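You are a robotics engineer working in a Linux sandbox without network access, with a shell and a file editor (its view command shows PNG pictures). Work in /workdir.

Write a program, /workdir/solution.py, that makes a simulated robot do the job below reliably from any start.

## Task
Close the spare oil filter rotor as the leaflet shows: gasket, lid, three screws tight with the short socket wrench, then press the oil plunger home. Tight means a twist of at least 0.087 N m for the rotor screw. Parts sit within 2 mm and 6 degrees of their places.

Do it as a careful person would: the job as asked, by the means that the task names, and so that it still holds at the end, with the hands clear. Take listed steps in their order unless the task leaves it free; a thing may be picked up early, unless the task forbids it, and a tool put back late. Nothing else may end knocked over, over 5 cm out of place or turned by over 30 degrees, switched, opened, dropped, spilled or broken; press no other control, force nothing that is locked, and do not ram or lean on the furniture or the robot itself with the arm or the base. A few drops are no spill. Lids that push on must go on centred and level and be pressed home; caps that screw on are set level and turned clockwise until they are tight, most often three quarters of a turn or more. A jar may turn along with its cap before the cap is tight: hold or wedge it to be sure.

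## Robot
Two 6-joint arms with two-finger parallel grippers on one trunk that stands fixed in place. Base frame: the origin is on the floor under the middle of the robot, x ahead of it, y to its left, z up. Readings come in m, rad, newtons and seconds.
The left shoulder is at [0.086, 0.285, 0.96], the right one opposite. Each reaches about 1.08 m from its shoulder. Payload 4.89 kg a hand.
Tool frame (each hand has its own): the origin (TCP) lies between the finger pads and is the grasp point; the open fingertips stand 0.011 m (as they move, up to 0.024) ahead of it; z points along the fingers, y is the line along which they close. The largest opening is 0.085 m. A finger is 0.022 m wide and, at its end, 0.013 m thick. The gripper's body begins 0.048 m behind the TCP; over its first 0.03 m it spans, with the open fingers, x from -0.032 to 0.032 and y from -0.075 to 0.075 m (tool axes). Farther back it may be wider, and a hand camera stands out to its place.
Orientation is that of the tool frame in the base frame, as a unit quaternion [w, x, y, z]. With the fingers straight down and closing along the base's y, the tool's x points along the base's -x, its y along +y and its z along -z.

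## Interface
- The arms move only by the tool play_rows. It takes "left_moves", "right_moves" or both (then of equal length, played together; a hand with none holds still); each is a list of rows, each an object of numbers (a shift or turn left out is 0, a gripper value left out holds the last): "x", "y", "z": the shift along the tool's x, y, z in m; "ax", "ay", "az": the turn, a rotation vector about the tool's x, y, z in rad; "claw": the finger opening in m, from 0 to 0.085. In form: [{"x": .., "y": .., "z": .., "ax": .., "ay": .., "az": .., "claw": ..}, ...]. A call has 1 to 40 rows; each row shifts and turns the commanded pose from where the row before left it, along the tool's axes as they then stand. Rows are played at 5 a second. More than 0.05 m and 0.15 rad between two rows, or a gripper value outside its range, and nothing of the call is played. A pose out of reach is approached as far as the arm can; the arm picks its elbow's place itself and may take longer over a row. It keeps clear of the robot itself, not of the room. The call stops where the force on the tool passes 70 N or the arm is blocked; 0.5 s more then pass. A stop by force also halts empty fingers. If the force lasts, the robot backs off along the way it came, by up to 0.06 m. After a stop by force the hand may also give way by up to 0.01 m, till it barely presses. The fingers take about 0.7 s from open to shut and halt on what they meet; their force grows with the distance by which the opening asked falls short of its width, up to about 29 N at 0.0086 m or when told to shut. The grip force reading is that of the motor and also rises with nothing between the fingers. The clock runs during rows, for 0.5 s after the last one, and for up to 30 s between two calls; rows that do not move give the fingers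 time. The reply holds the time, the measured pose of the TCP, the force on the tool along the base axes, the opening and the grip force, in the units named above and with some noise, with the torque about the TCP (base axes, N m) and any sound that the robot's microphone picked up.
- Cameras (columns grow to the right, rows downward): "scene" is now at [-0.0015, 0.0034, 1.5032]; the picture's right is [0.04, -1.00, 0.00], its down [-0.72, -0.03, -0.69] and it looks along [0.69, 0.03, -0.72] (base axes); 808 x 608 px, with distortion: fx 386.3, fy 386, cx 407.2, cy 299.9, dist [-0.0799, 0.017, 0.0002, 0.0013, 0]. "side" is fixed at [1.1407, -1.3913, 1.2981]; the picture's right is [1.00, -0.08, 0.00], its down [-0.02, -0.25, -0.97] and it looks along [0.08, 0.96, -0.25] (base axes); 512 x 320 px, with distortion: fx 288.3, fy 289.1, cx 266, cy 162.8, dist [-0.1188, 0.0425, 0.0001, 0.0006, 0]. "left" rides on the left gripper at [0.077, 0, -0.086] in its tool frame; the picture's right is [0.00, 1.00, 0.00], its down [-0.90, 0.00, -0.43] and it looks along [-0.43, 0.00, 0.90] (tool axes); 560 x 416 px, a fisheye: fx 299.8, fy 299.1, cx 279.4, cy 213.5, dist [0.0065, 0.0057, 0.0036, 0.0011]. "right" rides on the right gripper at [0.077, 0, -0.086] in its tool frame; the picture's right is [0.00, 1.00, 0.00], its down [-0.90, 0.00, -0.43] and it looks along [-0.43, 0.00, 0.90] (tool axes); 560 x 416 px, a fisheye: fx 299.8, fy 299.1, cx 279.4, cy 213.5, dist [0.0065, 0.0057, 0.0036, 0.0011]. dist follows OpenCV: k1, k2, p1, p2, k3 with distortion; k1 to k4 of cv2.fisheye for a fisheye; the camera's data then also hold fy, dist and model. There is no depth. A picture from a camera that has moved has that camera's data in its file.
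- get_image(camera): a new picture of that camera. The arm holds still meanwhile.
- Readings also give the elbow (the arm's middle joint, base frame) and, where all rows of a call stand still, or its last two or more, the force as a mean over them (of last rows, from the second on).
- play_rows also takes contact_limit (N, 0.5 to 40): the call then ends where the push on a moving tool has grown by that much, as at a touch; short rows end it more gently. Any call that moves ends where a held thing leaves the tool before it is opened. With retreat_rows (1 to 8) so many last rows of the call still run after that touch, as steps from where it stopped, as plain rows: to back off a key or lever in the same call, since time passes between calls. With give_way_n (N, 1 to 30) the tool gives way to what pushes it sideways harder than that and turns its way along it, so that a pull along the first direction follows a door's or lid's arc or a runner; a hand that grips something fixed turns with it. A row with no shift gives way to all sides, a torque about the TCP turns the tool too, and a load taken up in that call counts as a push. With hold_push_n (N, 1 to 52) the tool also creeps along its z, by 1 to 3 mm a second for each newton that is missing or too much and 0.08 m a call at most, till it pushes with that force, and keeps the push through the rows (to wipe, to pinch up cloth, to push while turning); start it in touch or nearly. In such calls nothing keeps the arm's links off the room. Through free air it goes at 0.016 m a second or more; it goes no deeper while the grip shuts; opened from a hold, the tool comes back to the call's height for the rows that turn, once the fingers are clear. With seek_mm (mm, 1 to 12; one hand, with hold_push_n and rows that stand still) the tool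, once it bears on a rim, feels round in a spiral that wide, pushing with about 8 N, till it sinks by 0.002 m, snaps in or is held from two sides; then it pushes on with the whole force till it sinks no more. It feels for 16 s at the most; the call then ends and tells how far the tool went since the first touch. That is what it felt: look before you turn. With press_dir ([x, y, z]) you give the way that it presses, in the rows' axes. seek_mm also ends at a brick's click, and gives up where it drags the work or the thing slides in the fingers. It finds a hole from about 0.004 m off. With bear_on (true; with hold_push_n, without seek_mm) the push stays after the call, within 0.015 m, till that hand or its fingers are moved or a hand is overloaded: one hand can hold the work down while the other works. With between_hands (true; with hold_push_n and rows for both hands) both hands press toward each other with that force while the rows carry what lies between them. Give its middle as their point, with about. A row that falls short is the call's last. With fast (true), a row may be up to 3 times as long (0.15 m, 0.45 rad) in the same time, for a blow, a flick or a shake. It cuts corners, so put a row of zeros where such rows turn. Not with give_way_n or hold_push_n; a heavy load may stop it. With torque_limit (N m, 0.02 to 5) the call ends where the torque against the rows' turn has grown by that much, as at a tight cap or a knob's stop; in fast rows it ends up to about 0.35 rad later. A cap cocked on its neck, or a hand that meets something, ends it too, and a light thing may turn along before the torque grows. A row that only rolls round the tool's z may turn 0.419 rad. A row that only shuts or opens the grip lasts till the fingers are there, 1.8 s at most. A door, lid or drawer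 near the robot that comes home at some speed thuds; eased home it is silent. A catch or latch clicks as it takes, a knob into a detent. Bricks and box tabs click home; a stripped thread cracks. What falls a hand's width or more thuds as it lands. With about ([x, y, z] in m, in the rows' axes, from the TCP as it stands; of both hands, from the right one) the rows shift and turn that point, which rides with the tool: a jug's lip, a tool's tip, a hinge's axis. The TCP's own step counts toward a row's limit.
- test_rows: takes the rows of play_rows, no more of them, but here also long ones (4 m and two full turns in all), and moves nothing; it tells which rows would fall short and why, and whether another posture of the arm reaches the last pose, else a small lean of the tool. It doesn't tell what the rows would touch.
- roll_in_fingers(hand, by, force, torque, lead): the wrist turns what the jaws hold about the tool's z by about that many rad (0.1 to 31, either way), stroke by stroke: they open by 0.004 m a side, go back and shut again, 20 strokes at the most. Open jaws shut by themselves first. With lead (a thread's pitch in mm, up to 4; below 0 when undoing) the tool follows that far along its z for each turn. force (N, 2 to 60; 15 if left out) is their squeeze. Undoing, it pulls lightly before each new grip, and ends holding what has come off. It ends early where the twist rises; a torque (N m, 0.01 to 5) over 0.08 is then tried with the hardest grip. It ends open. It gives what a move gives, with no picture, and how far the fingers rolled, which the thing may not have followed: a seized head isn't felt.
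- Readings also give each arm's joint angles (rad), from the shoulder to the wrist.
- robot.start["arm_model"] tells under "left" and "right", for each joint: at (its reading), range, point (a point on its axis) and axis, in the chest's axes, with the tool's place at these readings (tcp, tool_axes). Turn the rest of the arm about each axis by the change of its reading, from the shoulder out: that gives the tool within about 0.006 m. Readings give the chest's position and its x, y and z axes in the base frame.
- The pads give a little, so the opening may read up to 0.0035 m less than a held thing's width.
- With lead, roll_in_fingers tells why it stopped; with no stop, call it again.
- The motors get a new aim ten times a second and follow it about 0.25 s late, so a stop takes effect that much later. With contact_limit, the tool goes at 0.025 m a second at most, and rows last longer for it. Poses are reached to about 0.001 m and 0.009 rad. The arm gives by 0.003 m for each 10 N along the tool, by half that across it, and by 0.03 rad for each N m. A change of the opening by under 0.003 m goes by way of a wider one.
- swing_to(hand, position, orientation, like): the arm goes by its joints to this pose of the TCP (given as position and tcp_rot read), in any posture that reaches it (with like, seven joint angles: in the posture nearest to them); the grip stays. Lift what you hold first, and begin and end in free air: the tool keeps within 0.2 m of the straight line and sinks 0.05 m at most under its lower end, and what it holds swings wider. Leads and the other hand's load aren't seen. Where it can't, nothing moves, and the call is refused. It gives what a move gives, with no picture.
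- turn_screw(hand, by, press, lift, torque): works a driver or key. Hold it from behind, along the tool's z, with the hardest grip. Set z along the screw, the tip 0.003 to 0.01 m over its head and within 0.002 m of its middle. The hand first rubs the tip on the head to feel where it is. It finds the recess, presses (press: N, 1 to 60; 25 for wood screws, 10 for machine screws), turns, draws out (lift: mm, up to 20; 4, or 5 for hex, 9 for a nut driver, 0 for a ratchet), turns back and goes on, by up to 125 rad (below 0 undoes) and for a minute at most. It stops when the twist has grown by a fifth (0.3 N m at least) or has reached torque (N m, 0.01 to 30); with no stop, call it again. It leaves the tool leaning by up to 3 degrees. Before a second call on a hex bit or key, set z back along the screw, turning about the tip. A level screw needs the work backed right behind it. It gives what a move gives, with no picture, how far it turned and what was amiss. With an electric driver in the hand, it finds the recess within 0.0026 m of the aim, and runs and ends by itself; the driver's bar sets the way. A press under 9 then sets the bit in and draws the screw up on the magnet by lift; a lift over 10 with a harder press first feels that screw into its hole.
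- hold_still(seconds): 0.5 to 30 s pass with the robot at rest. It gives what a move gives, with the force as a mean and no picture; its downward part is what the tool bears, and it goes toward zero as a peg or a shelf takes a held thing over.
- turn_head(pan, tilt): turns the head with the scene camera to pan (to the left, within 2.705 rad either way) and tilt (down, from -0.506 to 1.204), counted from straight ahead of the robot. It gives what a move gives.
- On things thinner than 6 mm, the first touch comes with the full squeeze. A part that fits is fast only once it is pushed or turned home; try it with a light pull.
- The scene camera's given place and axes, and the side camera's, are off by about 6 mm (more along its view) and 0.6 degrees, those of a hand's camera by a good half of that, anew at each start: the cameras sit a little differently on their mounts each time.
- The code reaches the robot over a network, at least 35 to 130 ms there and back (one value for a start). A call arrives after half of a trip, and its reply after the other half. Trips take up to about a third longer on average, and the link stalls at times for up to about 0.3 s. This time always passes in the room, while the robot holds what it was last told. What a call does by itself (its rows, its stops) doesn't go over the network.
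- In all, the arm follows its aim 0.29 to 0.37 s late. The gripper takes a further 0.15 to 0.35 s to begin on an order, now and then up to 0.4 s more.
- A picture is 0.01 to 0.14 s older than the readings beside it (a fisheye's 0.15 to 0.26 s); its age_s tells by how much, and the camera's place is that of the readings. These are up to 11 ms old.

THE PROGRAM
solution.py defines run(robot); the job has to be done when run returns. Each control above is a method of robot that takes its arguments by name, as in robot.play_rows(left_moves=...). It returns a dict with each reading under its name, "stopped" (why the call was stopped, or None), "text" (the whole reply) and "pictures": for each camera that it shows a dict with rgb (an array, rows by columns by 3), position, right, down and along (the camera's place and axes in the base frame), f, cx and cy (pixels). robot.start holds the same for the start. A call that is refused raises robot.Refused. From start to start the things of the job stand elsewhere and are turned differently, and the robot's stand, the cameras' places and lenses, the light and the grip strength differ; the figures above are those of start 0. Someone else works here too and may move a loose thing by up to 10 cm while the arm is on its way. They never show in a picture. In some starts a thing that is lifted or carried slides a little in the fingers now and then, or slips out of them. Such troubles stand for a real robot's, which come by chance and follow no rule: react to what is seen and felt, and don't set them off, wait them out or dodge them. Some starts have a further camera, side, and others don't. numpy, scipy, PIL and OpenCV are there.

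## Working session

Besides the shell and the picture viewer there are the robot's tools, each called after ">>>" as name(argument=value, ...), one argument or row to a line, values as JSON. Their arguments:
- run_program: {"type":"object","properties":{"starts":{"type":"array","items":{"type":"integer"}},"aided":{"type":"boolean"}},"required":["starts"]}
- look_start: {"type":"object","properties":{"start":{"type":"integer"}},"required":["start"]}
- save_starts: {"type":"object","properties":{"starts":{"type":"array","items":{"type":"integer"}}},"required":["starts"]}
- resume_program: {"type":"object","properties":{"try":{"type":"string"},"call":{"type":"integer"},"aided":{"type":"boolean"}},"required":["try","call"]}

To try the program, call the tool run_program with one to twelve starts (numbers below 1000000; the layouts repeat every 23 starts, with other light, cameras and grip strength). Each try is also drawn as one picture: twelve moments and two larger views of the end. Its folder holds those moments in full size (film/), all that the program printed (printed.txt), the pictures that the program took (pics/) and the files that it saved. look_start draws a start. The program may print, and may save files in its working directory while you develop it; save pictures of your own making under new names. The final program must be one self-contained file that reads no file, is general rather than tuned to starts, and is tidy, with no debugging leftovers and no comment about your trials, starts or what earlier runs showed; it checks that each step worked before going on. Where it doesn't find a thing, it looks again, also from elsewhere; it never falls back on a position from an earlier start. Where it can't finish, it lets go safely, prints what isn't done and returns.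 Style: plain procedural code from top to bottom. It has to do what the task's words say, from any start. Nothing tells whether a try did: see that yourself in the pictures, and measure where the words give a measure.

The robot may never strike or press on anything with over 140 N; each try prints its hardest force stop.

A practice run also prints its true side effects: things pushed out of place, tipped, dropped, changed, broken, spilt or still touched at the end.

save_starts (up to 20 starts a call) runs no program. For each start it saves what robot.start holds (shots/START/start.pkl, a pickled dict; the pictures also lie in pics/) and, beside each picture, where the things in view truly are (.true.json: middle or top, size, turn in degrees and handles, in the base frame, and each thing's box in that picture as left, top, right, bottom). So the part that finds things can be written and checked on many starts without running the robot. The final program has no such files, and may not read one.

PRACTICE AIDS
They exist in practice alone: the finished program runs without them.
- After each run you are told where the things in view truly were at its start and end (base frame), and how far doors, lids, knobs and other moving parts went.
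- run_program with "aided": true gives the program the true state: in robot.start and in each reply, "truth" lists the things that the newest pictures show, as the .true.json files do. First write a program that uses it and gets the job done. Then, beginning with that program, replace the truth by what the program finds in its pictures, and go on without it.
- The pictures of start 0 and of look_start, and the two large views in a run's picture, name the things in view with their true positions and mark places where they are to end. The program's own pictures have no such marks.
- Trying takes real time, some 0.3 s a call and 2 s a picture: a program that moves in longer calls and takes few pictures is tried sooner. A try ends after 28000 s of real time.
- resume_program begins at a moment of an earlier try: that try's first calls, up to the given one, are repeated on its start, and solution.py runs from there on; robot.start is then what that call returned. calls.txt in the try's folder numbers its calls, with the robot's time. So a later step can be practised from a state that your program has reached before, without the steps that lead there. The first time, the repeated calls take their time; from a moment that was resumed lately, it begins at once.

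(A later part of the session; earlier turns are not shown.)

```bash
cd /workdir; ls; wc -l src/*; cat build.sh
```

```text
__pycache__
build.sh
cal0.npy
cam.py
dset.py
kin.py
lg.sh
lib0.py
mkres.py
off.py
pics
runs
sc.sh
sh.py
shots
solution.py
src
start0
t1.py
t10.py
t11.py
t12.py
t13.py
t14.py
t15.py
t15p.py
t16.py
t17.py
t18.py
t19.py
t2.py
t20.py
t21.py
t22.py
t23.py
t24.py
t25.py
t26.py
t27.py
t28.py
t29.py
t3.py
t4.py
t5.py
t6.py
t7.py
t8.py
t9.py
t_cal.py
t_list.py
t_mos.py
t_prof.py
t_q.py
t_show.py
t_tri.py
v
   236 src/a_core.py
    93 src/b_cam.py
   178 src/c_match.py
   405 src/d_find.py
   192 src/e_plan.py
   418 src/f_steps.py
   116 src/g_wrench.py
    63 src/h_run.py
    42 src/x_collect.py
    22 src/x_common.py
    64 src/x_debug.py
    45 src/x_drop.py
    18 src/x_e1.py
    30 src/x_e2.py
    23 src/x_hand.py
    21 src/x_q.py
    33 src/x_res.py
     2 src/x_state.py
  2001 total
#!/bin/bash
# build.sh dev|final [extra files]
cd /workdir; F="src/a_core.py src/b_cam.py src/c_match.py src/d_find.py src/e_plan.py src/f_steps.py src/g_wrench.py src/h_run.py"
if [ "$1" = final ]; then cat $F | grep -v '#D$' > solution.py; else shift; cat $F src/x_debug.py "$@" > solution.py; fi
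python3 -m py_compile solution.py && wc -l solution.py
```

```bash
cd /workdir; cat src/a_core.py src/b_cam.py
```

```text
"""Closes the spare oil filter rotor: gasket, lid, three screws, plunger.

All lengths are in m and all places in the base frame unless a name says otherwise.
"""
import itertools

import cv2
import numpy as np
from scipy import fft, ndimage, signal
from scipy.optimize import least_squares
from scipy.spatial.transform import Rotation

HANDS = ("left", "right")
SIDE = {"left": 1.0, "right": -1.0}
OTHER = {"left": "right", "right": "left"}
UP = np.array([0.0, 0.0, 1.0])
DOWN = np.diag([-1.0, 1.0, -1.0])  # the tool's axes with the fingers straight down

state = {}  # the link to the robot, its newest readings and what has been found


class Snag(Exception):
    """A step did not work."""


# ---------------------------------------------------------------- geometry

def turn(vector):
    return Rotation.from_rotvec(vector).as_matrix()


def unit(vector):
    return vector / np.linalg.norm(vector, axis=-1, keepdims=True)


def heading(angle):
    return np.stack([np.cos(angle), np.sin(angle), np.zeros_like(angle)], -1)


def bearing(vector):
    return np.arctan2(vector[..., 1], vector[..., 0])


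def wrap(angle, period=2 * np.pi):
    return (angle + period / 2) % period - period / 2


def gap(a, b):
    """Distance as seen from above."""
    return np.linalg.norm((np.asarray(a) - b)[..., :2], axis=-1)


def at_height(point, z):
    return np.array([point[0], point[1], z])


def swing(a, b):
    """Rotation vector of the shortest turn from direction a to direction b."""
    axis = np.cross(a, b)
    sine = np.linalg.norm(axis)
    return axis * np.arctan2(sine, a @ b) / max(sine, 1e-12)


def rotation_vector(matrix):
    return Rotation.from_matrix(matrix).as_rotvec()


def attitude(yaw, pitch=0.0, roll=0.0):
    """Tool axes: turned by yaw, the fingers pitched away from the camera's side."""
    return turn(UP * yaw) @ turn([roll, -pitch, 0.0]) @ DOWN


def tilted(hand, yaw, angle=np.pi / 4):
    """Tool axes with the fingers swung from straight down toward the other hand."""
    return turn([-SIDE[hand] * angle, 0.0, 0.0]) @ attitude(yaw)


# ---------------------------------------------------------------- arms

def order(control, **arguments):
    reply = getattr(state["robot"], control)(**arguments)
    state["now"].update(reply)
    return reply


def pose(hand):
    w, x, y, z = state["now"][hand + "_tcp_rot"]
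    return np.array(state["now"][hand + "_position"]), Rotation.from_quat([x, y, z, w]).as_matrix()


def opening(hand):
    return state["now"][hand + "_gripper_width"]


def nearest_hand(place):
    return min(HANDS, key=lambda hand: gap(place, state["arms"][hand]["point"][0]))


def arm_heading(hand, position):
    """The direction in which the arm points when its tool is at this place."""
    outward = position - state["arms"][hand]["point"][0]
    return bearing(outward) + SIDE[hand] * np.arcsin(0.134 / np.hypot(*outward[:2]))


def reachable(hand, position, axes):
    """Whether the arm takes this pose with some bend left in its elbow and wrist."""
    model = state["arms"][hand]
    home, limits = np.array(model["at"]), np.array(model["range"])
    pivots, spindles = np.array(model["point"]), np.array(model["axis"])
    goal = position - state["now"]["chest position"]
    angles = home.copy()
    angles[6] = SIDE[hand] * (split(hand, position, axes)[0] - arm_heading(hand, position))
    for _ in range(25):
        steps = turn(spindles * (angles - home)[:, None])
        frame, shift, lines = np.eye(3), np.zeros(3), []
        for step, pivot, spindle in zip(steps, pivots, spindles):
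            lines.append((frame @ spindle, frame @ pivot + shift))
            shift, frame = shift + frame @ (pivot - step @ pivot), frame @ step
        tcp = frame @ model["tcp"] + shift
        miss = np.r_[goal - tcp, rotation_vector(axes @ model["tool_axes"] @ frame.T)]
        if np.abs(miss).max() < 3e-4:
            inside = np.allclose(angles, np.clip(angles, *limits.T))
            return inside and angles[3] > 0.22 and abs(angles[6]) < 2.75
        direction, through = np.array(lines).transpose(1, 0, 2)
        jacobian = np.c_[np.cross(direction, tcp - through), direction].T
        change = np.linalg.lstsq(jacobian, miss, rcond=1e-4)[0]
        angles += change * min(1.0, 0.5 / np.abs(change).max())
    return False


def drawn_in(hand, position, axes):
    """The pose, shifted toward the arm's base if it is just out of reach."""
    inward = unit(at_height(state["arms"][hand]["point"][0] - position, 0.0))
    for distance in np.arange(0.0, 0.15, 0.005):
        if reachable(hand, position + distance * inward, axes):
            return position + distance * inward, axes
    return position, axes


def split(hand, position, axes):
    """Tool axes as a yaw, within half a turn of the arm's own heading, and a lean."""
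    lean, pan = swing(-UP, axes[:, 2]), arm_heading(hand, position)
    return pan + wrap(bearing(-turn(-lean) @ axes[:, 0]) - pan), lean


def poses_between(hand, start, goal, count):
    (yaw0, lean0), (yaw1, lean1) = split(hand, *start), split(hand, *goal)
    return [(start[0] + s * (goal[0] - start[0]),
             turn(lean0 + s * (lean1 - lean0)) @ attitude(yaw0 + s * (yaw1 - yaw0)))
            for s in np.linspace(0, 1, count + 1)]


def row_count(hand, start, goal):
    (yaw0, lean0), (yaw1, lean1) = split(hand, *start), split(hand, *goal)
    angle = abs(yaw1 - yaw0) + np.linalg.norm(lean1 - lean0)
    return int(max(np.linalg.norm(goal[0] - start[0]) / 0.045, angle / 0.14)) + 1


def rows_through(poses):
    rows = []
    for (p0, r0), (p1, r1) in zip(poses, poses[1:]):
        values = np.r_[r0.T @ (p1 - p0), rotation_vector(r0.T @ r1)]
        rows.append(dict(zip(("x", "y", "z", "ax", "ay", "az"), map(float, values))))
    return rows


def play(hand, rows, **limits):
    """Plays rows; returns whether a limit that was asked for ended them."""
    stopped = order("play_rows", **{hand + "_moves": rows}, **limits)["stopped"]
    if stopped and (not limits or "left the tool" in stopped):
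        raise Snag(stopped)
    return bool(stopped)


def move_both(goals, claw=None):
    count = max(row_count(hand, pose(hand), goal) for hand, goal in goals.items())
    moves = {}
    for hand, goal in goals.items():
        moves[hand + "_moves"] = rows_through(poses_between(hand, pose(hand), goal, count)) + [{}]
        if claw is not None and hand not in state["held"]:
            moves[hand + "_moves"][0]["claw"] = claw
    for first in range(0, count + 1, 40):
        reply = order("play_rows", **{key: rows[first:first + 40] for key, rows in moves.items()})
        if reply["stopped"]:
            raise Snag(reply["stopped"])


def move(hand, position, axes, claw=None):
    move_both({hand: (position, axes)}, claw)


def settle(hand, position, axes, lever=np.zeros(3), tolerance=0.0005):
    """Moves to a pose and corrects it till the tool's point at the lever is in its place."""
    move(hand, position, axes)
    for trim in range(4):
        here, frame = pose(hand)
        miss = position + axes @ lever - here - frame @ lever
        if np.all(np.abs(miss @ axes) < np.add(tolerance, 0.0001 * trim)):
            break
        play(hand, rows_through([(here, frame), (here + 0.7 * miss, frame)]))
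    note("settle", trim, miss * 1e3, rotation_vector(axes @ frame.T) * 1e3, quiet=True)  #D


def feel(hand, way, step, force):
    """Moves by this vector in short steps; returns whether a touch ended the move."""
    here, frame = pose(hand)
    count = int(np.clip(np.linalg.norm(way) / step, 1, 38))
    path = [(here + share * way, frame) for share in np.linspace(0, 1, count + 1)]
    return play(hand, rows_through(path) + [{}], contact_limit=force)


def withdraw(hand):
    """Backs the hand out along its fingers, up to the height at which it clears everything."""
    move(hand, *raised(hand, *pose(hand)))


def back_off(hand, distance=0.035):
    position, axes = pose(hand)
    move(hand, position - distance * axes[:, 2], axes)


def raised(hand, position, axes):
    return drawn_in(hand, position - axes[:, 2] * max(0.935 - position[2], 0.0) / max(-axes[2, 2], 0.5), axes)


def parked(hand):
    return np.array([0.62, 0.42 * SIDE[hand], 1.0]), DOWN


def travel(hand, position, axes, claw=None):
    """Goes up, across and down along the fingers, with the other hand out of the way."""
    for each in HANDS:
        if pose(each)[0][2] < raised(each, *pose(each))[0][2] - 0.005:
            withdraw(each)
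    move_both({hand: raised(hand, position, axes), OTHER[hand]: parked(OTHER[hand])}, claw)
    move(hand, position, axes)


# ---------------------------------------------------------------- cameras

TABLE = 0.74


def fingertips(width):
    """How far the fingertips stand ahead of the TCP at this opening."""
    return np.interp(width, [0.019, 0.04, 0.06, 0.074, 0.085], [0.024, 0.0224, 0.0192, 0.0154, 0.011])


def hand_boxes(width):
    """One side of the hand as boxes (low corner, high corner) in tool axes, from the fingertip back."""
    tip, half = fingertips(width), width / 2
    return np.array([((-0.011, half, tip - 0.038), (0.011, half + 0.013, tip)),
                     ((-0.014, half, tip - 0.05), (0.014, half + 0.022, tip - 0.032)),
                     ((-0.014, half, tip - 0.065), (0.014, half + 0.036, tip - 0.043)),
                     ((-0.02, 0.0, -0.09), (0.02, 0.072, tip - 0.068)),
                     ((-0.038, 0.0, -0.16), (0.038, 0.038, -0.048)),
                     ((0.0, 0.0, -0.13), (0.105, 0.03, -0.07)),
                     ((-0.068, 0.0, -0.13), (0.0, 0.025, -0.082))])


def lattice(*ranges):
    return np.stack(np.meshgrid(*ranges, indexing="ij"), -1)


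def camera(view):
    """Place and axes of a view's camera, with the measured error of its mount taken out."""
    mount = state["mount"][view["hand"]]
    return view["position"] + view["frame"] @ mount[:3], view["frame"] @ turn(mount[3:])


def project(view, points):
    eye, frame = camera(view)
    ray = (points - eye) @ frame
    off_axis = np.maximum(np.hypot(ray[..., 0], ray[..., 1]), 1e-9)
    angle = np.arctan2(off_axis, ray[..., 2])
    bent = angle * np.polyval(np.r_[view["dist"][::-1], 1.0], angle ** 2)
    return ray[..., :2] * (bent / off_axis)[..., None] * [view["f"], view["fy"]] + [view["cx"], view["cy"]]


def pixels(view, places):
    """Colours at these pixel places; NaN where the picture shows nothing of use."""
    table = places.reshape(-1, places.shape[-2], 2).astype(np.float32)
    colours = cv2.remap(view["colour"], table, None, cv2.INTER_LINEAR, borderValue=(np.nan,) * 3)
    return colours.reshape(*places.shape[:-1], 3)


def colours(view, points):
    return pixels(view, project(view, points))


def blank_out(view, hand):
    """Hides the part of a view that this hand's fingers cover."""
    position, axes = pose(hand)
    margin = 0.001 if state["mount"][hand].any() else 0.004
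    for box in hand_boxes(opening(hand))[:4]:
        corners = lattice(*(box + [[-margin], [margin]]).T).reshape(-1, 3)
        for side in (1, -1):
            outline = np.clip(project(view, position + (corners * [1, side, 1]) @ axes.T), -999, 999)
            cv2.fillConvexPoly(view["colour"], cv2.convexHull(outline.astype(np.int32)), (np.nan,) * 3)


def look(hand):
    """A picture from this hand: its own fingers are blanked and the bench's colour is 1, 1, 1."""
    view = dict(order("get_image", camera=hand)["pictures"][hand], hand=hand)
    left, _, right = np.linalg.svd(np.stack([view["right"], view["down"], view["along"]], 1))
    view.update(frame=left @ right, colour=view["rgb"].astype(np.float32) + 4.0)
    blank_out(view, hand)
    bench = lattice(np.arange(0.63, 0.86, 0.005), np.arange(-0.45, 0.42, 0.005), [TABLE])[:, :, 0]
    view["colour"] /= np.nanmedian(colours(view, bench), (0, 1))
    return view


def silhouette(view, backdrop):
    """A view in which all that differs from an earlier one from the same place is bright."""
    change = np.log(view["colour"] / backdrop["colour"])
    change = np.linalg.norm(change - np.nanmedian(change, (0, 1)), axis=-1, keepdims=True)
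    return dict(view, colour=np.exp(np.tanh((change / 0.3) ** 2)).repeat(3, -1))


def tints(colour):
    """Lightness, redness and blueness as logarithms; all three are 0 for the bench."""
    red, green, blue = np.moveaxis(np.log(colour), -1, 0)
    return green, red - green, blue - green


def without_wood(view):
    """A view with the wooden and brass things blanked, whose shaded sides look like dark parts."""
    _, red, blue = tints(cv2.blur(view["colour"], (3, 3)))
    return dict(view, colour=np.where((red - blue > 0.35)[..., None], np.float32(np.nan), view["colour"]))
```

```bash
cd /workdir; cat src/c_match.py; cat src/d_find.py
```

```text
# ---------------------------------------------------------------- finding a part's pose

FACE = 0.792  # height of the rotor's sealing face
LID_TOP = FACE + 0.0045  # height of the fitted lid's flange
BLOCK_FLOOR, BLOCK_TOP = 0.744, 0.78  # heights of the hole in the wrench's block
BOLT_CIRCLE = 0.028
THIRDS = np.arange(3) * 2 * np.pi / 3
DISCS, SMALL = ("gasket", "lid"), ("screw", "plunger")
LIGHT, RED, BLUE = np.eye(3)
LUMA = LIGHT + 0.3 * RED + 0.1 * BLUE


def rod(radius, low, high=None, middle=(0.0, 0.0), ink=255):
    """Rim points of a cylinder along a part's z; with no ink it is a hole."""
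    rim = radius * heading(np.linspace(0, 2 * np.pi, 48, endpoint=False)) + [*middle[:2], 0.0]
    return np.r_[rim + UP * low, rim + UP * (low if high is None else high)], ink


def bolt_holes(radius, z, ink=255):
    return [rod(radius, z, middle=BOLT_CIRCLE * heading(angle), ink=ink) for angle in THIRDS]


def bar(radius, length, z):
    """Rim points of a cylinder along a part's x."""
    return rod(radius, -length / 2, length / 2)[0][:, ::-1] + UP * z, 255


SCREW_HEAD = [rod(0.005, 0.0087, 0.0102), rod(0.0042, 0.0102, 0.0155)]
SCREW_SHANK = [rod(0.0024, 0.0002, 0.0087)]
SCREW_TOP = [rod(0.004, 0.0157, ink=0)]
GASKET = [rod(0.037, 0.0, 0.0015), rod(0.0207, 0.0008, ink=0)]
PLUNGER = [rod(0.0045, 0.0, 0.01), rod(0.0073, 0.01, 0.022)]
WRENCH = [rod(0.0068, 0.0, 0.02), rod(0.004, 0.02, 0.116), bar(0.004, 0.1, 0.121), rod(0.0055, 0.115, 0.126)]

# A look is a list of layers: the tint in which a shape stands out (None: either way) and the shape.
LOOKS = {
    "hole": [(-LUMA, [rod(0.0024, 0.0)])],
    "rotor": [(-LUMA, bolt_holes(0.0024, 0.0)), (None, [rod(0.0204, 0.0)])],
    "gasket": [(None, GASKET), (None, bolt_holes(0.0035, 0.001)),
               (-RED, GASKET), (RED, bolt_holes(0.0035, 0.001))],
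    "lid": [(-LUMA, bolt_holes(0.00275, 0.0082)), (None, [rod(0.0367, 0.006, 0.008)]),
            (-BLUE, [rod(0.0367, 0.005, 0.008)])],
    "lid outline": [(None, bolt_holes(0.00275, 0.005)), (None, [rod(0.0367, 0.005, 0.007)]),
                    (-BLUE, [rod(0.0367, 0.005, 0.008)])],
    "screw": [(2 * RED - LIGHT, SCREW_HEAD), (-LUMA, SCREW_HEAD + SCREW_TOP),
              (None, SCREW_HEAD + SCREW_SHANK + SCREW_TOP)],
    "screw outline": [(2 * RED - LIGHT, SCREW_HEAD + SCREW_SHANK), (None, SCREW_HEAD + SCREW_SHANK)],
    "stray screw": [(BLUE - LIGHT, SCREW_HEAD)],
    "plunger": [(LUMA, [rod(0.0072, 0.0215)]), (-LUMA, [rod(0.0025, 0.022)]), (None, PLUNGER)],
    "plunger outline": [(None, PLUNGER), (LUMA, PLUNGER)],
    "wrench": [(None, WRENCH[2:]), (LUMA, WRENCH[2:]), (None, [rod(0.004, 0.05, 0.116)]),
               (None, [rod(0.0051, 0.1253)])],
    "wrench outline": [(None, WRENCH), (LUMA, WRENCH)],
    "block": [(-LUMA, [rod(0.0075, 0.0)])],
    "wrench hub": [(None, [rod(0.0051, 0.1253)])],
}


def slopes(image, blur):
    """The gradient of a picture as complex numbers."""
    smooth = cv2.GaussianBlur(image, (0, 0), blur)
    gradient = np.dstack([cv2.Sobel(smooth, -1, 0, 1), cv2.Sobel(smooth, -1, 1, 0)]) / 8
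    gradient[np.isnan(gradient)] = 0.0
    return gradient.view(np.complex64)[..., 0]


def either_way(edge):
    """Doubles the angles of a gradient, so that light on dark equals dark on light."""
    return edge ** 2 / (np.abs(edge) + 1e-12)


def match(views, layers, poses, span, grain, plane=np.eye(3)):
    """Fits a part's outlines to the edges in these views.

    Each pose (origin, axes) is tried at all shifts in the plane up to span, in steps of grain.
    Returns the best origin and axes and how well they fit, from 0 to about 1.
    """
    centre = np.mean([origin + axes @ layers[0][1][0][0].mean(0) for origin, axes in poses], 0)
    scores, slack = 0.0, int(span / grain) + 1
    for view in views:
        eye = (camera(view)[0] - centre) @ plane

        def shadow(points):
            rays = (points - centre) @ plane - eye
            return (eye - rays * eye[2] / rays[:, 2:])[:, :2] / grain

        drawings = [[[(shadow(origin + points @ axes.T), ink) for points, ink in shape]
                     for _, shape in layers] for origin, axes in poses]
        corners = np.vstack([rim for drawing in drawings for shape in drawing for rim, _ in shape])
        low, high = np.floor(corners.min(0)) - 5, np.ceil(corners.max(0)) + 5
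        patch = lattice(*(np.arange(a - slack, b + slack) * grain for a, b in zip(low, high)), [0.0])
        tint = np.dstack(tints(colours(view, centre + patch[:, :, 0] @ plane.T))).astype(np.float32)
        pixel = np.linalg.norm(eye) / view["f"] / grain
        size, fields = [fft.next_fast_len(count) for count in tint.shape[:2]], []
        for weights, _ in layers:
            edge = float(pixel) * slopes(tint @ np.float32(LUMA if weights is None else weights), 0.5 * pixel)
            edge /= np.abs(edge) ** 0.7 * 0.3 ** 0.3 + 0.015
            fields.append(fft.fft2(either_way(edge) if weights is None else edge, size))
        tried = []
        for drawing in drawings:
            total = 0.0
            for (weights, _), shape, field in zip(layers, drawing, fields):
                canvas = np.zeros((high - low).astype(int), np.uint8)
                for rim, ink in shape:
                    outline = cv2.convexHull(np.rint(16 * (rim - low)[:, ::-1]).astype(np.int32))
                    cv2.fillConvexPoly(canvas, outline, ink, cv2.LINE_AA, 4)
                edge = slopes(canvas.astype(np.float32), 1.0)
                edge *= 1 / (np.abs(edge).sum() + 1e-6)
                total += field * fft.fft2(either_way(edge) if weights is None else edge, size).conj()
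            tried.append(fft.ifft2(total).real[:2 * slack + 1, :2 * slack + 1])
        scores += np.array(tried) / (len(views) * len(layers))
    best, *peak = np.unravel_index(scores.argmax(), scores.shape)
    crest = np.maximum(scores[best] - 0.97 * scores.max(), 0.0) + 1e-12
    crest *= gap(lattice(*map(np.arange, crest.shape)), peak) < 4
    shift = (np.array(ndimage.center_of_mass(crest)) - slack) * grain
    return poses[best][0] + plane @ [*shift, 0.0], poses[best][1], float(scores.max())


def spun(origin, axes, half_range, step):
    """The same pose turned about the upright by several angles."""
    return [(origin, turn(UP * angle) @ axes) for angle in np.arange(-half_range, half_range + 1e-9, step)]


def polish(views, layers, origin, axes, steps, grain):
    """Improves a pose by trying these steps, each a lift and a turn, either way."""
    pivot = layers[0][1][0][0].mean(0)
    for _ in range(12):
        tried = [(sign * lift * UP, turn(sign * twist) @ axes) for lift, twist in steps for sign in (1, -1)]
        poses = [(origin, axes)] + [(origin + lift + (axes - turned) @ pivot, turned) for lift, turned in tried]
        origin, axes, score = match(views, layers, poses, 8 * grain, grain)
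        if axes is poses[0][1]:
            break
    return origin, axes, score


def fit_disc(views, kind, place, span, axes=np.eye(3), half_range=np.pi / 3):
    """Pose of a level part with three bolt holes."""
    origin, axes, _ = match(views, LOOKS[kind], spun(place, axes, half_range, 0.07), span, 0.0006)
    origin, axes, _ = match(views, LOOKS[kind], spun(origin, axes, 0.06, 0.015), 0.0015, 0.0003)
    return match(views, LOOKS[kind], spun(origin, axes, 0.012, 0.004), 0.001, 0.0002)


def holes_of(origin, axes):
    return origin + BOLT_CIRCLE * heading(THIRDS) @ axes.T


def calibrate(close_views, far_views, place):
    """Finds the rotor's pose and the errors of both cameras' mounts from the bolt holes."""
    def adopt(values):
        state["mount"] = dict(zip(HANDS, values[:12].reshape(2, 6)))
        return at_height(values[12:14], FACE), turn(UP * values[14])

    def misses(values):
        holes = holes_of(*adopt(values))
        errors = [project(view, holes[index]) - seen for view, index, seen in sightings]
        return np.concatenate(errors + [values[:12] * 20])

    rough = [match([view], LOOKS["rotor"], spun(place, np.eye(3), np.pi / 3, 0.07), 0.014, 0.0006)
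             for view in close_views]
    angle = np.angle(sum(score * np.exp(3j * bearing(axes[:, 0])) for _, axes, score in rough)) / 3
    values = np.r_[np.zeros(12), place[:2], angle]
    expected = [holes_of(origin, turn(UP * angle)) for origin, _, _ in rough]
    for span in (0.002, 0.003, 0.0012):
        sightings = []
        for view, holes in zip(close_views + far_views, expected):
            for index, hole in enumerate(holes):
                found, _, score = match([view], LOOKS["hole"], [(hole, np.eye(3))], span, 0.0001)
                if score > 0.45:
                    sightings.append((view, index, project(view, found)))
        fit = least_squares(misses, values, x_scale=0.001, loss="cauchy", f_scale=0.4)
        values = fit.x
        expected = [holes_of(*adopt(values))] * len(close_views + far_views)
    note("calibrate", len(sightings), np.sqrt(np.mean(fit.fun[:-12] ** 2)), quiet=True)  #D
    if len(sightings) < 15 or np.median(np.abs(fit.fun)) > 0.5:
        raise Snag("the rotor's holes were not seen clearly")
    return adopt(values)


# ---------------------------------------------------------------- the bench from above

CELL = 0.002
BENCH = lattice(np.arange(0.55, 1.06, CELL), np.arange(-0.62, 0.56, CELL), [0.0])[:, :, 0]

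# What gives a thing away from afar: its height, its tint, and the bands in and around it.
HINTS = {
    "rotor": (0.748, lambda light, red, blue: red < -0.15, (0.04, 0.054), (0.08, 0.09)),
    "gasket": (0.75, lambda light, red, blue: red < -0.15, (0.023, 0.035), (0.04, 0.046)),
    "lid": (0.748, lambda light, red, blue: blue < -0.3 - red, (0.0, 0.034), (0.04, 0.046)),
    "screw": (0.749, lambda light, red, blue: 2 * red - light, (0.0, 0.005), (0.006, 0.01)),
    "plunger": (0.761, lambda light, red, blue: light + blue, (0.002, 0.007), (0.008, 0.012)),
    "wrench": (0.785, lambda light, red, blue: red > 0.2, (0.0, 0.02), (0.05, 0.06)),
}


def from_above(views, z):
    """The tints that each view shows at this height over each cell of the bench."""
    return tints(np.array([colours(view, BENCH + UP * z) for view in views]))


def band_mean(images, valid, band):
    """The mean of each picture over a ring round each cell, and how much of that ring was seen."""
    reach = np.arange(-int(band[1] / CELL), int(band[1] / CELL) + 1) * CELL
    radius = np.linalg.norm(lattice(reach, reach), axis=-1)
    ring = np.float32((radius >= band[0]) & (radius <= band[1]))[None]
    total, cover = (signal.fftconvolve(np.float32(np.where(valid, part, 0.0)), ring / ring.sum(), "same", (1, 2))
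                    for part in (images, 1.0))
    return total / np.maximum(cover, 0.3), cover


def candidates(kind, views, allowed, count):
    """The places in the allowed cells that look most like this kind of thing."""
    z, tint, inner, outer = HINTS[kind]
    light, red, blue = from_above(views, z)
    (inside, cover), (around, cover_around) = (
        band_mean(tint(light, red, blue), np.isfinite(light), band) for band in (inner, outer))
    seen = (cover > 0.6) & (cover_around > 0.3)
    score, votes = (seen * np.tanh(2 * (inside - around))).sum(0), seen.sum(0) + 0.5
    score = np.where(allowed, score / votes, 0.0)
    peaks = (score == ndimage.maximum_filter(score, 7)) & (score > 0.05)
    return BENCH[peaks][np.argsort(-score[peaks])[:count]]


def leaflet_heights(views):
    """Heights of the standing leaflets, from the long bright edge at their foot."""
    light, red, _ = from_above(views, TABLE + 0.002)
    behind, before = np.roll(light, -2, 1), np.roll(light, 2, 1)
    rising = (behind - before > 0.15) & (behind > 0.12) & (np.abs(np.roll(red, -2, 1)) < 0.16)
    edge = rising.sum(0) >= np.clip(np.isfinite(light).sum(0) / 2, 1, 2)
    feet = np.zeros_like(edge)
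    for slant in range(-10, 11):
        line = cv2.line(np.zeros((21, 71), np.float32), (0, 10 - slant), (70, 10 + slant), 1 / 71)
        feet |= cv2.filter2D(np.float32(edge), -1, line, borderType=cv2.BORDER_CONSTANT) > 0.6
    feet &= BENCH[..., 0] > 0.75
    depth = np.cumsum(np.maximum.accumulate(ndimage.maximum_filter(feet, (1, 21)), 0), 0) * CELL
    return TABLE + np.minimum(2.1 * ndimage.grey_closing(depth, (1, 45)), 0.28)


def fixture_heights(views):
    """Heights of the wooden, dark and blue things, carved from their outlines in all views."""
    heights, standing = np.full(BENCH.shape[:2], TABLE), True
    for z in np.arange(TABLE + 0.003, 0.87, 0.006):
        light, red, blue = from_above(views, z)
        solid = (red - blue > 0.3) | (blue > 0.15) | (light < -0.9) | (light > 0.3) & (blue < -0.1)
        seen = np.isfinite(light).sum(0)
        standing = standing & ndimage.binary_closing(solid.sum(0) > 0.75 * seen, np.ones((3, 3)))
        heights[standing] = z + 0.003
    return ndimage.grey_opening(heights, 4)


def rectangle_round(cells):
    """The cells of the smallest rectangle round these cells, and its corners."""
    corners = cv2.boxPoints(cv2.minAreaRect(np.argwhere(cells)[:, ::-1].astype(np.float32)))
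    return cv2.fillConvexPoly(np.zeros(cells.shape), np.rint(corners).astype(np.int32), 1.0), corners


def rotor_heights(views):
    """Heights of the rotor, of the green plate under it and of that plate's bolts."""
    light, red, _ = from_above(views, 0.748)
    distance = gap(BENCH, state["rotor"][0])
    green = ((red < -0.15).sum(0) > 0.5 * np.isfinite(light).sum(0)) & (distance < 0.082)
    plate, corners = rectangle_round(green | (distance < 0.05))
    for corner in corners.mean(0) + 0.8 * (corners - corners.mean(0)):
        cv2.circle(plate, np.rint(corner).astype(int), 3, 1.5, -1)
    return np.where(distance < 0.04, FACE + 0.0015, TABLE + 0.008 * plate)


def stand_heights(views, gasket):
    """Heights of the pale wooden stand that the gasket lies on."""
    light, red, blue = from_above(views, gasket["origin"][2])
    distance = gap(BENCH, gasket["origin"])
    pale = ((light > 0.15) & (red > 0.0) & (blue < -0.1)).sum(0) > 0.6 * np.isfinite(light).sum(0)
    stand = pale & (distance < 0.058) | (distance < 0.02)
    return TABLE + (gasket["origin"][2] - TABLE) * rectangle_round(stand)[0]


def height_under(points):
    cells = np.rint((points - BENCH[0, 0])[..., :2] / CELL).astype(int)
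    cells = np.clip(cells, 0, np.array(BENCH.shape[:2]) - 1)
    return state["heights"][cells[..., 0], cells[..., 1]]


def free_spot(hands):
    """The place near the rotor, in easy reach of these hands, with the most bare bench round it."""
    offset = BENCH - state["rotor"][0]
    bare = (state["heights"] == TABLE) & (np.abs(offset[..., :2] + 0.01) < [0.12, 0.22]).all(-1)
    for part in state["parts"]:
        bare &= gap(BENCH, middle(part)) > (0.012 if part["kind"] in SMALL else 0.045)
    room = ndimage.distance_transform_edt(bare) * CELL
    for hand in hands:
        room *= gap(BENCH, state["arms"][hand]["point"][0]) < 0.77 + 0.03 * len(hands)
    return at_height(BENCH.reshape(-1, 3)[room.argmax()], TABLE)


def in_sight(eye, point):
    ray = point + np.linspace(0.006, 0.15, 40)[:, None] * unit(eye - point)
    return (ray[:, 2] > height_under(ray) - 0.004).all()


def best_views(views, point, count):
    """The nearest views that show this point."""
    useful = [view for view in views if in_sight(camera(view)[0], point)
              and np.isfinite(colours(view, point + 0.006 * heading(THIRDS)[None])).mean() > 0.5]
    return sorted(useful, key=lambda view: np.linalg.norm(camera(view)[0] - point))[:count]


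# ---------------------------------------------------------------- the loose parts

# The true solids, and the tilts in degrees at which each kind may come to rest.
SOLIDS = {
    "gasket": [rod(0.037, 0.0, 0.0015)],
    "lid": [rod(0.0197, 0.0, 0.005), rod(0.0367, 0.005, 0.008), rod(0.018, 0.008, 0.011),
            rod(0.0102, 0.011, 0.0235)],
    "screw": [rod(0.0025, 0.0, 0.0085), rod(0.0052, 0.0085, 0.0102), rod(0.0042, 0.0102, 0.0157)],
    "plunger": PLUNGER,
    "wrench": WRENCH,
}
TILTS = {"gasket": (0,), "lid": (0, 180), "screw": (0, 71, 100), "plunger": (0, 30, 90), "wrench": (0, 90)}
# How to look for each kind: the spins of an upright one, the span and the grain of the shifts,
# the least fit that counts, and by how much a tilted one has to fit better.
SEARCHES = {
    "gasket": (np.arange(30) * 0.07, 0.012, 0.0006, 0.25, 0.0),
    "lid": (np.arange(30) * 0.07, 0.012, 0.0006, 0.25, 0.0),
    "screw": ((0.0,), 0.005, 0.0004, 0.3, 0.04),
    "plunger": ((0.0,), 0.005, 0.0004, 0.3, 0.04),
    "wrench": (np.arange(24) * np.pi / 24, 0.08, 0.0016, 0.17, 0.2),
}
LEAST_FIT = {kind: row[3] for kind, row in SEARCHES.items()}


def rims(kind):
    return np.vstack([rim for rim, _ in SOLIDS[kind]])


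def length(kind):
    return rims(kind)[:, 2].max()


def resting(kind, place, level, axes):
    """The pose of a part that rests on this level with its middle over this place."""
    return at_height(place - axes[:, 2] * length(kind) / 2, level - (rims(kind) @ axes[2]).min()), axes


def tipped(tilt, direction):
    return turn(UP * direction) @ turn([np.radians(tilt), 0.0, 0.0])


def middle(part):
    return part["origin"] + part["axes"][:, 2] * length(part["kind"]) / 2


def surface(part):
    """Points all over a part."""
    points = []
    for rim, _ in SOLIDS[part["kind"]]:
        low, high = rim[:48:2], rim[48::2]
        shares = np.linspace(0, 1, int(np.linalg.norm(high[0] - low[0]) / 0.004) + 2)
        points += [low + share * (high - low) for share in shares]
        points += [high + share * (high.mean(0) - high) for share in (0.15, 0.3, 0.45, 0.7)]
    return part["origin"] + np.vstack(points) @ part["axes"].T


def fallen(part):
    return part["axes"][2, 2] < 0.5


def fitted(kind):
    return [part for part in state["parts"] if part["kind"] == kind and part.get("fitted")]


def misses_at(part):
    """The closing directions of the grips that failed where this part is."""
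    return [closing for place, closing in state["misses"] if gap(place, middle(part)) < 0.008]


def promise(part):
    """How likely a find is to be real."""
    return part["fit"] + believable(part) - 0.06 * len(misses_at(part))


def levels_at(kind, place):
    """The heights on which a part may rest at this place."""
    if kind == "wrench":
        return TABLE, BLOCK_FLOOR, BLOCK_TOP
    if gap(place, state["rotor"][0]) < 0.037:
        return (FACE if kind == "gasket" else FACE - 0.002,)
    if kind == "gasket":
        return TABLE, TABLE + 0.012
    ground = height_under(place + 0.005 * heading(np.arange(8) * np.pi / 4)).max()
    return (TABLE, 0.748) if ground > 0.745 else (TABLE,)


def refined(views, layers, origin, axes, may_lean):
    """The pose of a large part made exact; it is taken to lean only where that fits clearly better."""
    level = leaning = origin, axes, 0.0
    for size in (1.0, 0.3):
        spin = [(0.0, 0.03 * size * UP)]
        lean = [(0.003 * size, 0.0 * UP)] + [(0.0, 0.07 * size * way) for way in np.eye(3)[:2]]
        level = polish(views, layers, *level[:2], spin, 0.0005)
        if may_lean:
            leaning = polish(views, layers, *leaning[:2], spin + lean, 0.0005)
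    note("lean?", round(level[2], 3), round(leaning[2], 3), np.degrees(np.arccos(leaning[1][2, 2])), quiet=True)  #D
    return leaning if leaning[2] > 1.06 * level[2] else level


def locate(kind, views, place, tilts):
    """The part of this kind near this place, in the pose that fits the views best."""
    spins, span, grain, least, handicap = SEARCHES[kind]
    parts = []
    for tilt in tilts:
        ways = np.linspace(0, 2 * np.pi, max(16, 2 * len(spins)), endpoint=False) if tilt % 180 else spins
        for level in levels_at(kind, place):
            poses = [resting(kind, place, level, tipped(tilt, way)) for way in ways]
            layers = look_of(dict(kind=kind, axes=poses[0][1]))
            origin, axes, fit = match(views, layers, poses, span, grain)
            if kind not in SMALL and fit > 0.7 * least:
                origin, axes, fit = refined(views, layers, origin, axes, kind in DISCS or tilt)
            parts.append(dict(kind=kind, origin=origin, axes=axes, fit=fit - handicap * (tilt > 0), views=views))
    return max(parts, key=lambda part: part["fit"])


def look_of(part):
    return LOOKS["stray screw" if "stray" in part else part["kind"] + " outline" * bool(fallen(part))]


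def believable(part):
    """Whether a part fits its pictures well and has the right colours in and around it."""
    kind, centre = part["kind"], middle(part)
    ring = (0.032 if kind in DISCS else 0.011) * heading(np.arange(12) * np.pi / 6)[None]
    seen = np.vstack([colours(view, centre + ring) for view in part["views"]])
    if part["fit"] < LEAST_FIT[kind] or np.isnan(seen).all():
        return False
    light, red, blue = np.nanmedian(tints(seen), (1, 2))
    if kind in DISCS:
        return (red < -0.1) == (kind == "gasket")
    if kind == "wrench" or "stray" in part:
        return True
    buried = height_under(centre) > TABLE + 0.01 and part["origin"][2] < TABLE + 0.02
    return light > -0.8 and red - blue < 0.35 and not buried


def strays(views):
    """What may be screws that have fallen over on the fitted lid."""
    for angle in np.arange(12) * np.pi / 6:
        place = at_height(state["rotor"][0], LID_TOP) + 0.026 * heading(angle)
        close = best_views(views, place + 0.008 * UP, 4)
        if len(close) >= 2:
            poses = [resting("screw", place, LID_TOP, tipped(71 * (k > 0), k * np.pi / 6)) for k in range(13)]
            origin, axes, fit = match(close, LOOKS["stray screw"], poses, 0.007, 0.0004)
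            yield dict(kind="screw", origin=origin, axes=axes, fit=fit - 0.15, views=close, stray=True)


def likely_parts(kind, views, tilts, near=None):
    """What may be parts of a kind that are not known yet, the clearest first."""
    rotor, parts = state["rotor"][0], []
    allowed = gap(BENCH, rotor) > 0.042
    if near is not None:
        allowed &= gap(BENCH, near) < 0.14
    for part in state["parts"]:
        allowed &= gap(BENCH, middle(part)) > (0.039 if part["kind"] in DISCS else 0.009)
    if kind in SMALL:
        parts += strays(views) if kind == "screw" and fitted("lid") else []
        places = candidates(kind, views, allowed & (state["heights"] < TABLE + 0.01), 30)
        views = [without_wood(view) for view in views]
    elif kind in DISCS:
        places = list(candidates(kind, views, allowed, 3))
        places += list(rotor + 0.014 * heading(np.arange(4) * np.pi / 2)) if kind in state["last seen"] else []
    else:
        places = [near] if near is not None else BENCH[50:160:55, 110:520:55].reshape(-1, 3)
    for place in places:
        close = best_views(views, at_height(place, max(height_under(place), 0.755)), 4)
        if len(close) >= 2:
            parts.append(locate(kind, close, place, tilts))
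            note("candidate", kind, parts[-1]["origin"], parts[-1]["axes"][2, 2], parts[-1]["fit"], believable(parts[-1]), quiet=True)  #D
    distinct = []
    for part in sorted(parts, key=promise, reverse=True):
        others = distinct + [other for other in state["parts"] if other["kind"] not in DISCS]
        if all(gap(middle(part), middle(other)) > 0.008 for other in others):
            distinct.append(part)
    return distinct


def find(kind, views, count, tilts=(0,), near=None):
    return [part for part in likely_parts(kind, views, tilts, near)[:count] if believable(part)]


def survey():
    """Pictures of the whole bench from both hands."""
    views = []
    for hand in HANDS:
        withdraw(hand)
    for x, left_y, right_y, yaw in ((0.7, 0.1, -0.36, 0.0), (0.7, 0.32, -0.13, 0.0),
                                    (0.83, 0.3, -0.1, 1.57), (0.83, 0.1, -0.3, 1.57)):
        move_both({hand: (np.array([x, y, 0.935]), attitude(SIDE[hand] * yaw))
                   for hand, y in zip(HANDS, (left_y, right_y))}, claw=0.0)
        views += [look(hand) for hand in HANDS]
    return views


def views_around(place):
    """Pictures of a place from three sides, taken from above everything."""
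    hand, views = nearest_hand(place), []
    for yaw in (1.4, 0.0, -1.4):
        axes = attitude(arm_heading(hand, place) + yaw)
        travel(hand, *drawn_in(hand, at_height(place - 0.035 * axes[:, 0], 0.935), axes), claw=0.0)
        views.append(look(hand))
    return views


def views_of_rotor(hand, place):
    """Close pictures of the rotor from five sides."""
    views, outward = [], bearing(place - state["arms"][hand]["point"][0])
    travel(hand, *drawn_in(hand, at_height(place + [-0.04, 0.04 * SIDE[hand], 0.0], 0.935), DOWN), claw=0.0)
    for yaw, pitch, roll, ahead in ((0.0, 0.5, 0.0, (0.03, 0.0, 0.1)), (1.2, 0.0, 0.0, (0.035, 0.0, 0.05)),
                                    (0.0, 0.0, 0.35, (0.04, 0.0, 0.06)), (-1.2, 0.0, 0.0, (0.035, 0.0, 0.05)),
                                    (0.0, -0.15, 0.0, (0.05, 0.02, 0.08))):
        axes = attitude(yaw + outward / 2, pitch, roll * SIDE[hand])
        move(hand, *drawn_in(hand, place - axes @ ahead, axes))
        views.append(look(hand))
    return views


def find_near(kind, place):
    """Looks at a place from close by; a part that shows off to one side gets a second look."""
    for _ in range(2):
        found = find(kind, views_around(place), 1, TILTS[kind], place)
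        if not found or gap(middle(found[0]), place) < 0.05:
            break
        place = middle(found[0])
    return found


def places_to_look(kind, near):
    """First a likely place, then the best guesses from a new survey of the whole bench."""
    if near is not None:
        yield near
    views = survey()
    if kind == "wrench":
        yield from candidates(kind, views, True, 2)
    yield from map(middle, likely_parts(kind, views, TILTS[kind])[:3])


def search(kind, near=None):
    """Looks for a part that is not known till it has a clear find, or else takes the best one."""
    found = []
    for place in places_to_look(kind, near):
        found = sorted(found + find_near(kind, place), key=promise, reverse=True)
        if found and promise(found[0]) > 1 + 1.45 * LEAST_FIT[kind]:
            break
    if not found:
        raise Snag(f"no {kind} was found")
    note("search", kind, found[0]["origin"], found[0]["axes"][:, 2], found[0]["fit"], "stray" in found[0])  #D
    state["parts"].append(found[0])
    return found[0]


def study_bench():
    """Finds the rotor, the fixtures and the loose parts."""
    views = survey()
    places = candidates("rotor", views, BENCH[..., 0] < 0.86, 1)
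    if not len(places):
        raise Snag("the rotor was not found")
    place = at_height(places[0], FACE)
    close = [view for hand in HANDS for view in views_of_rotor(hand, place)]
    state["heights"] = np.full(BENCH.shape[:2], TABLE)
    state["rotor"] = calibrate(close, best_views(views, place, 4), place)
    state["parts"] = []
    for kind in DISCS:
        state["parts"] += find(kind, views + close, 1)
    wrench = search("wrench", next(iter(candidates("wrench", views, True, 1)), None))
    state["block"] = wrench["origin"], wrench["axes"]
    fixtures = fixture_heights(views + close[::5])
    fixtures[gap(BENCH, state["rotor"][0]) < 0.06] = TABLE
    for part in state["parts"]:
        if part["kind"] == "lid":
            fixtures[gap(BENCH, part["origin"]) < 0.044] = TABLE
        if part["kind"] == "gasket":
            near = gap(BENCH, part["origin"]) < 0.058
            fixtures[near] = stand_heights(views, part)[near]
    state["heights"] = np.maximum.reduce([leaflet_heights(views), fixtures, rotor_heights(views)])
    state["parts"] += find("plunger", views + close, 1, (0, 30))
    state["parts"] += find("screw", views + close, 3)
```

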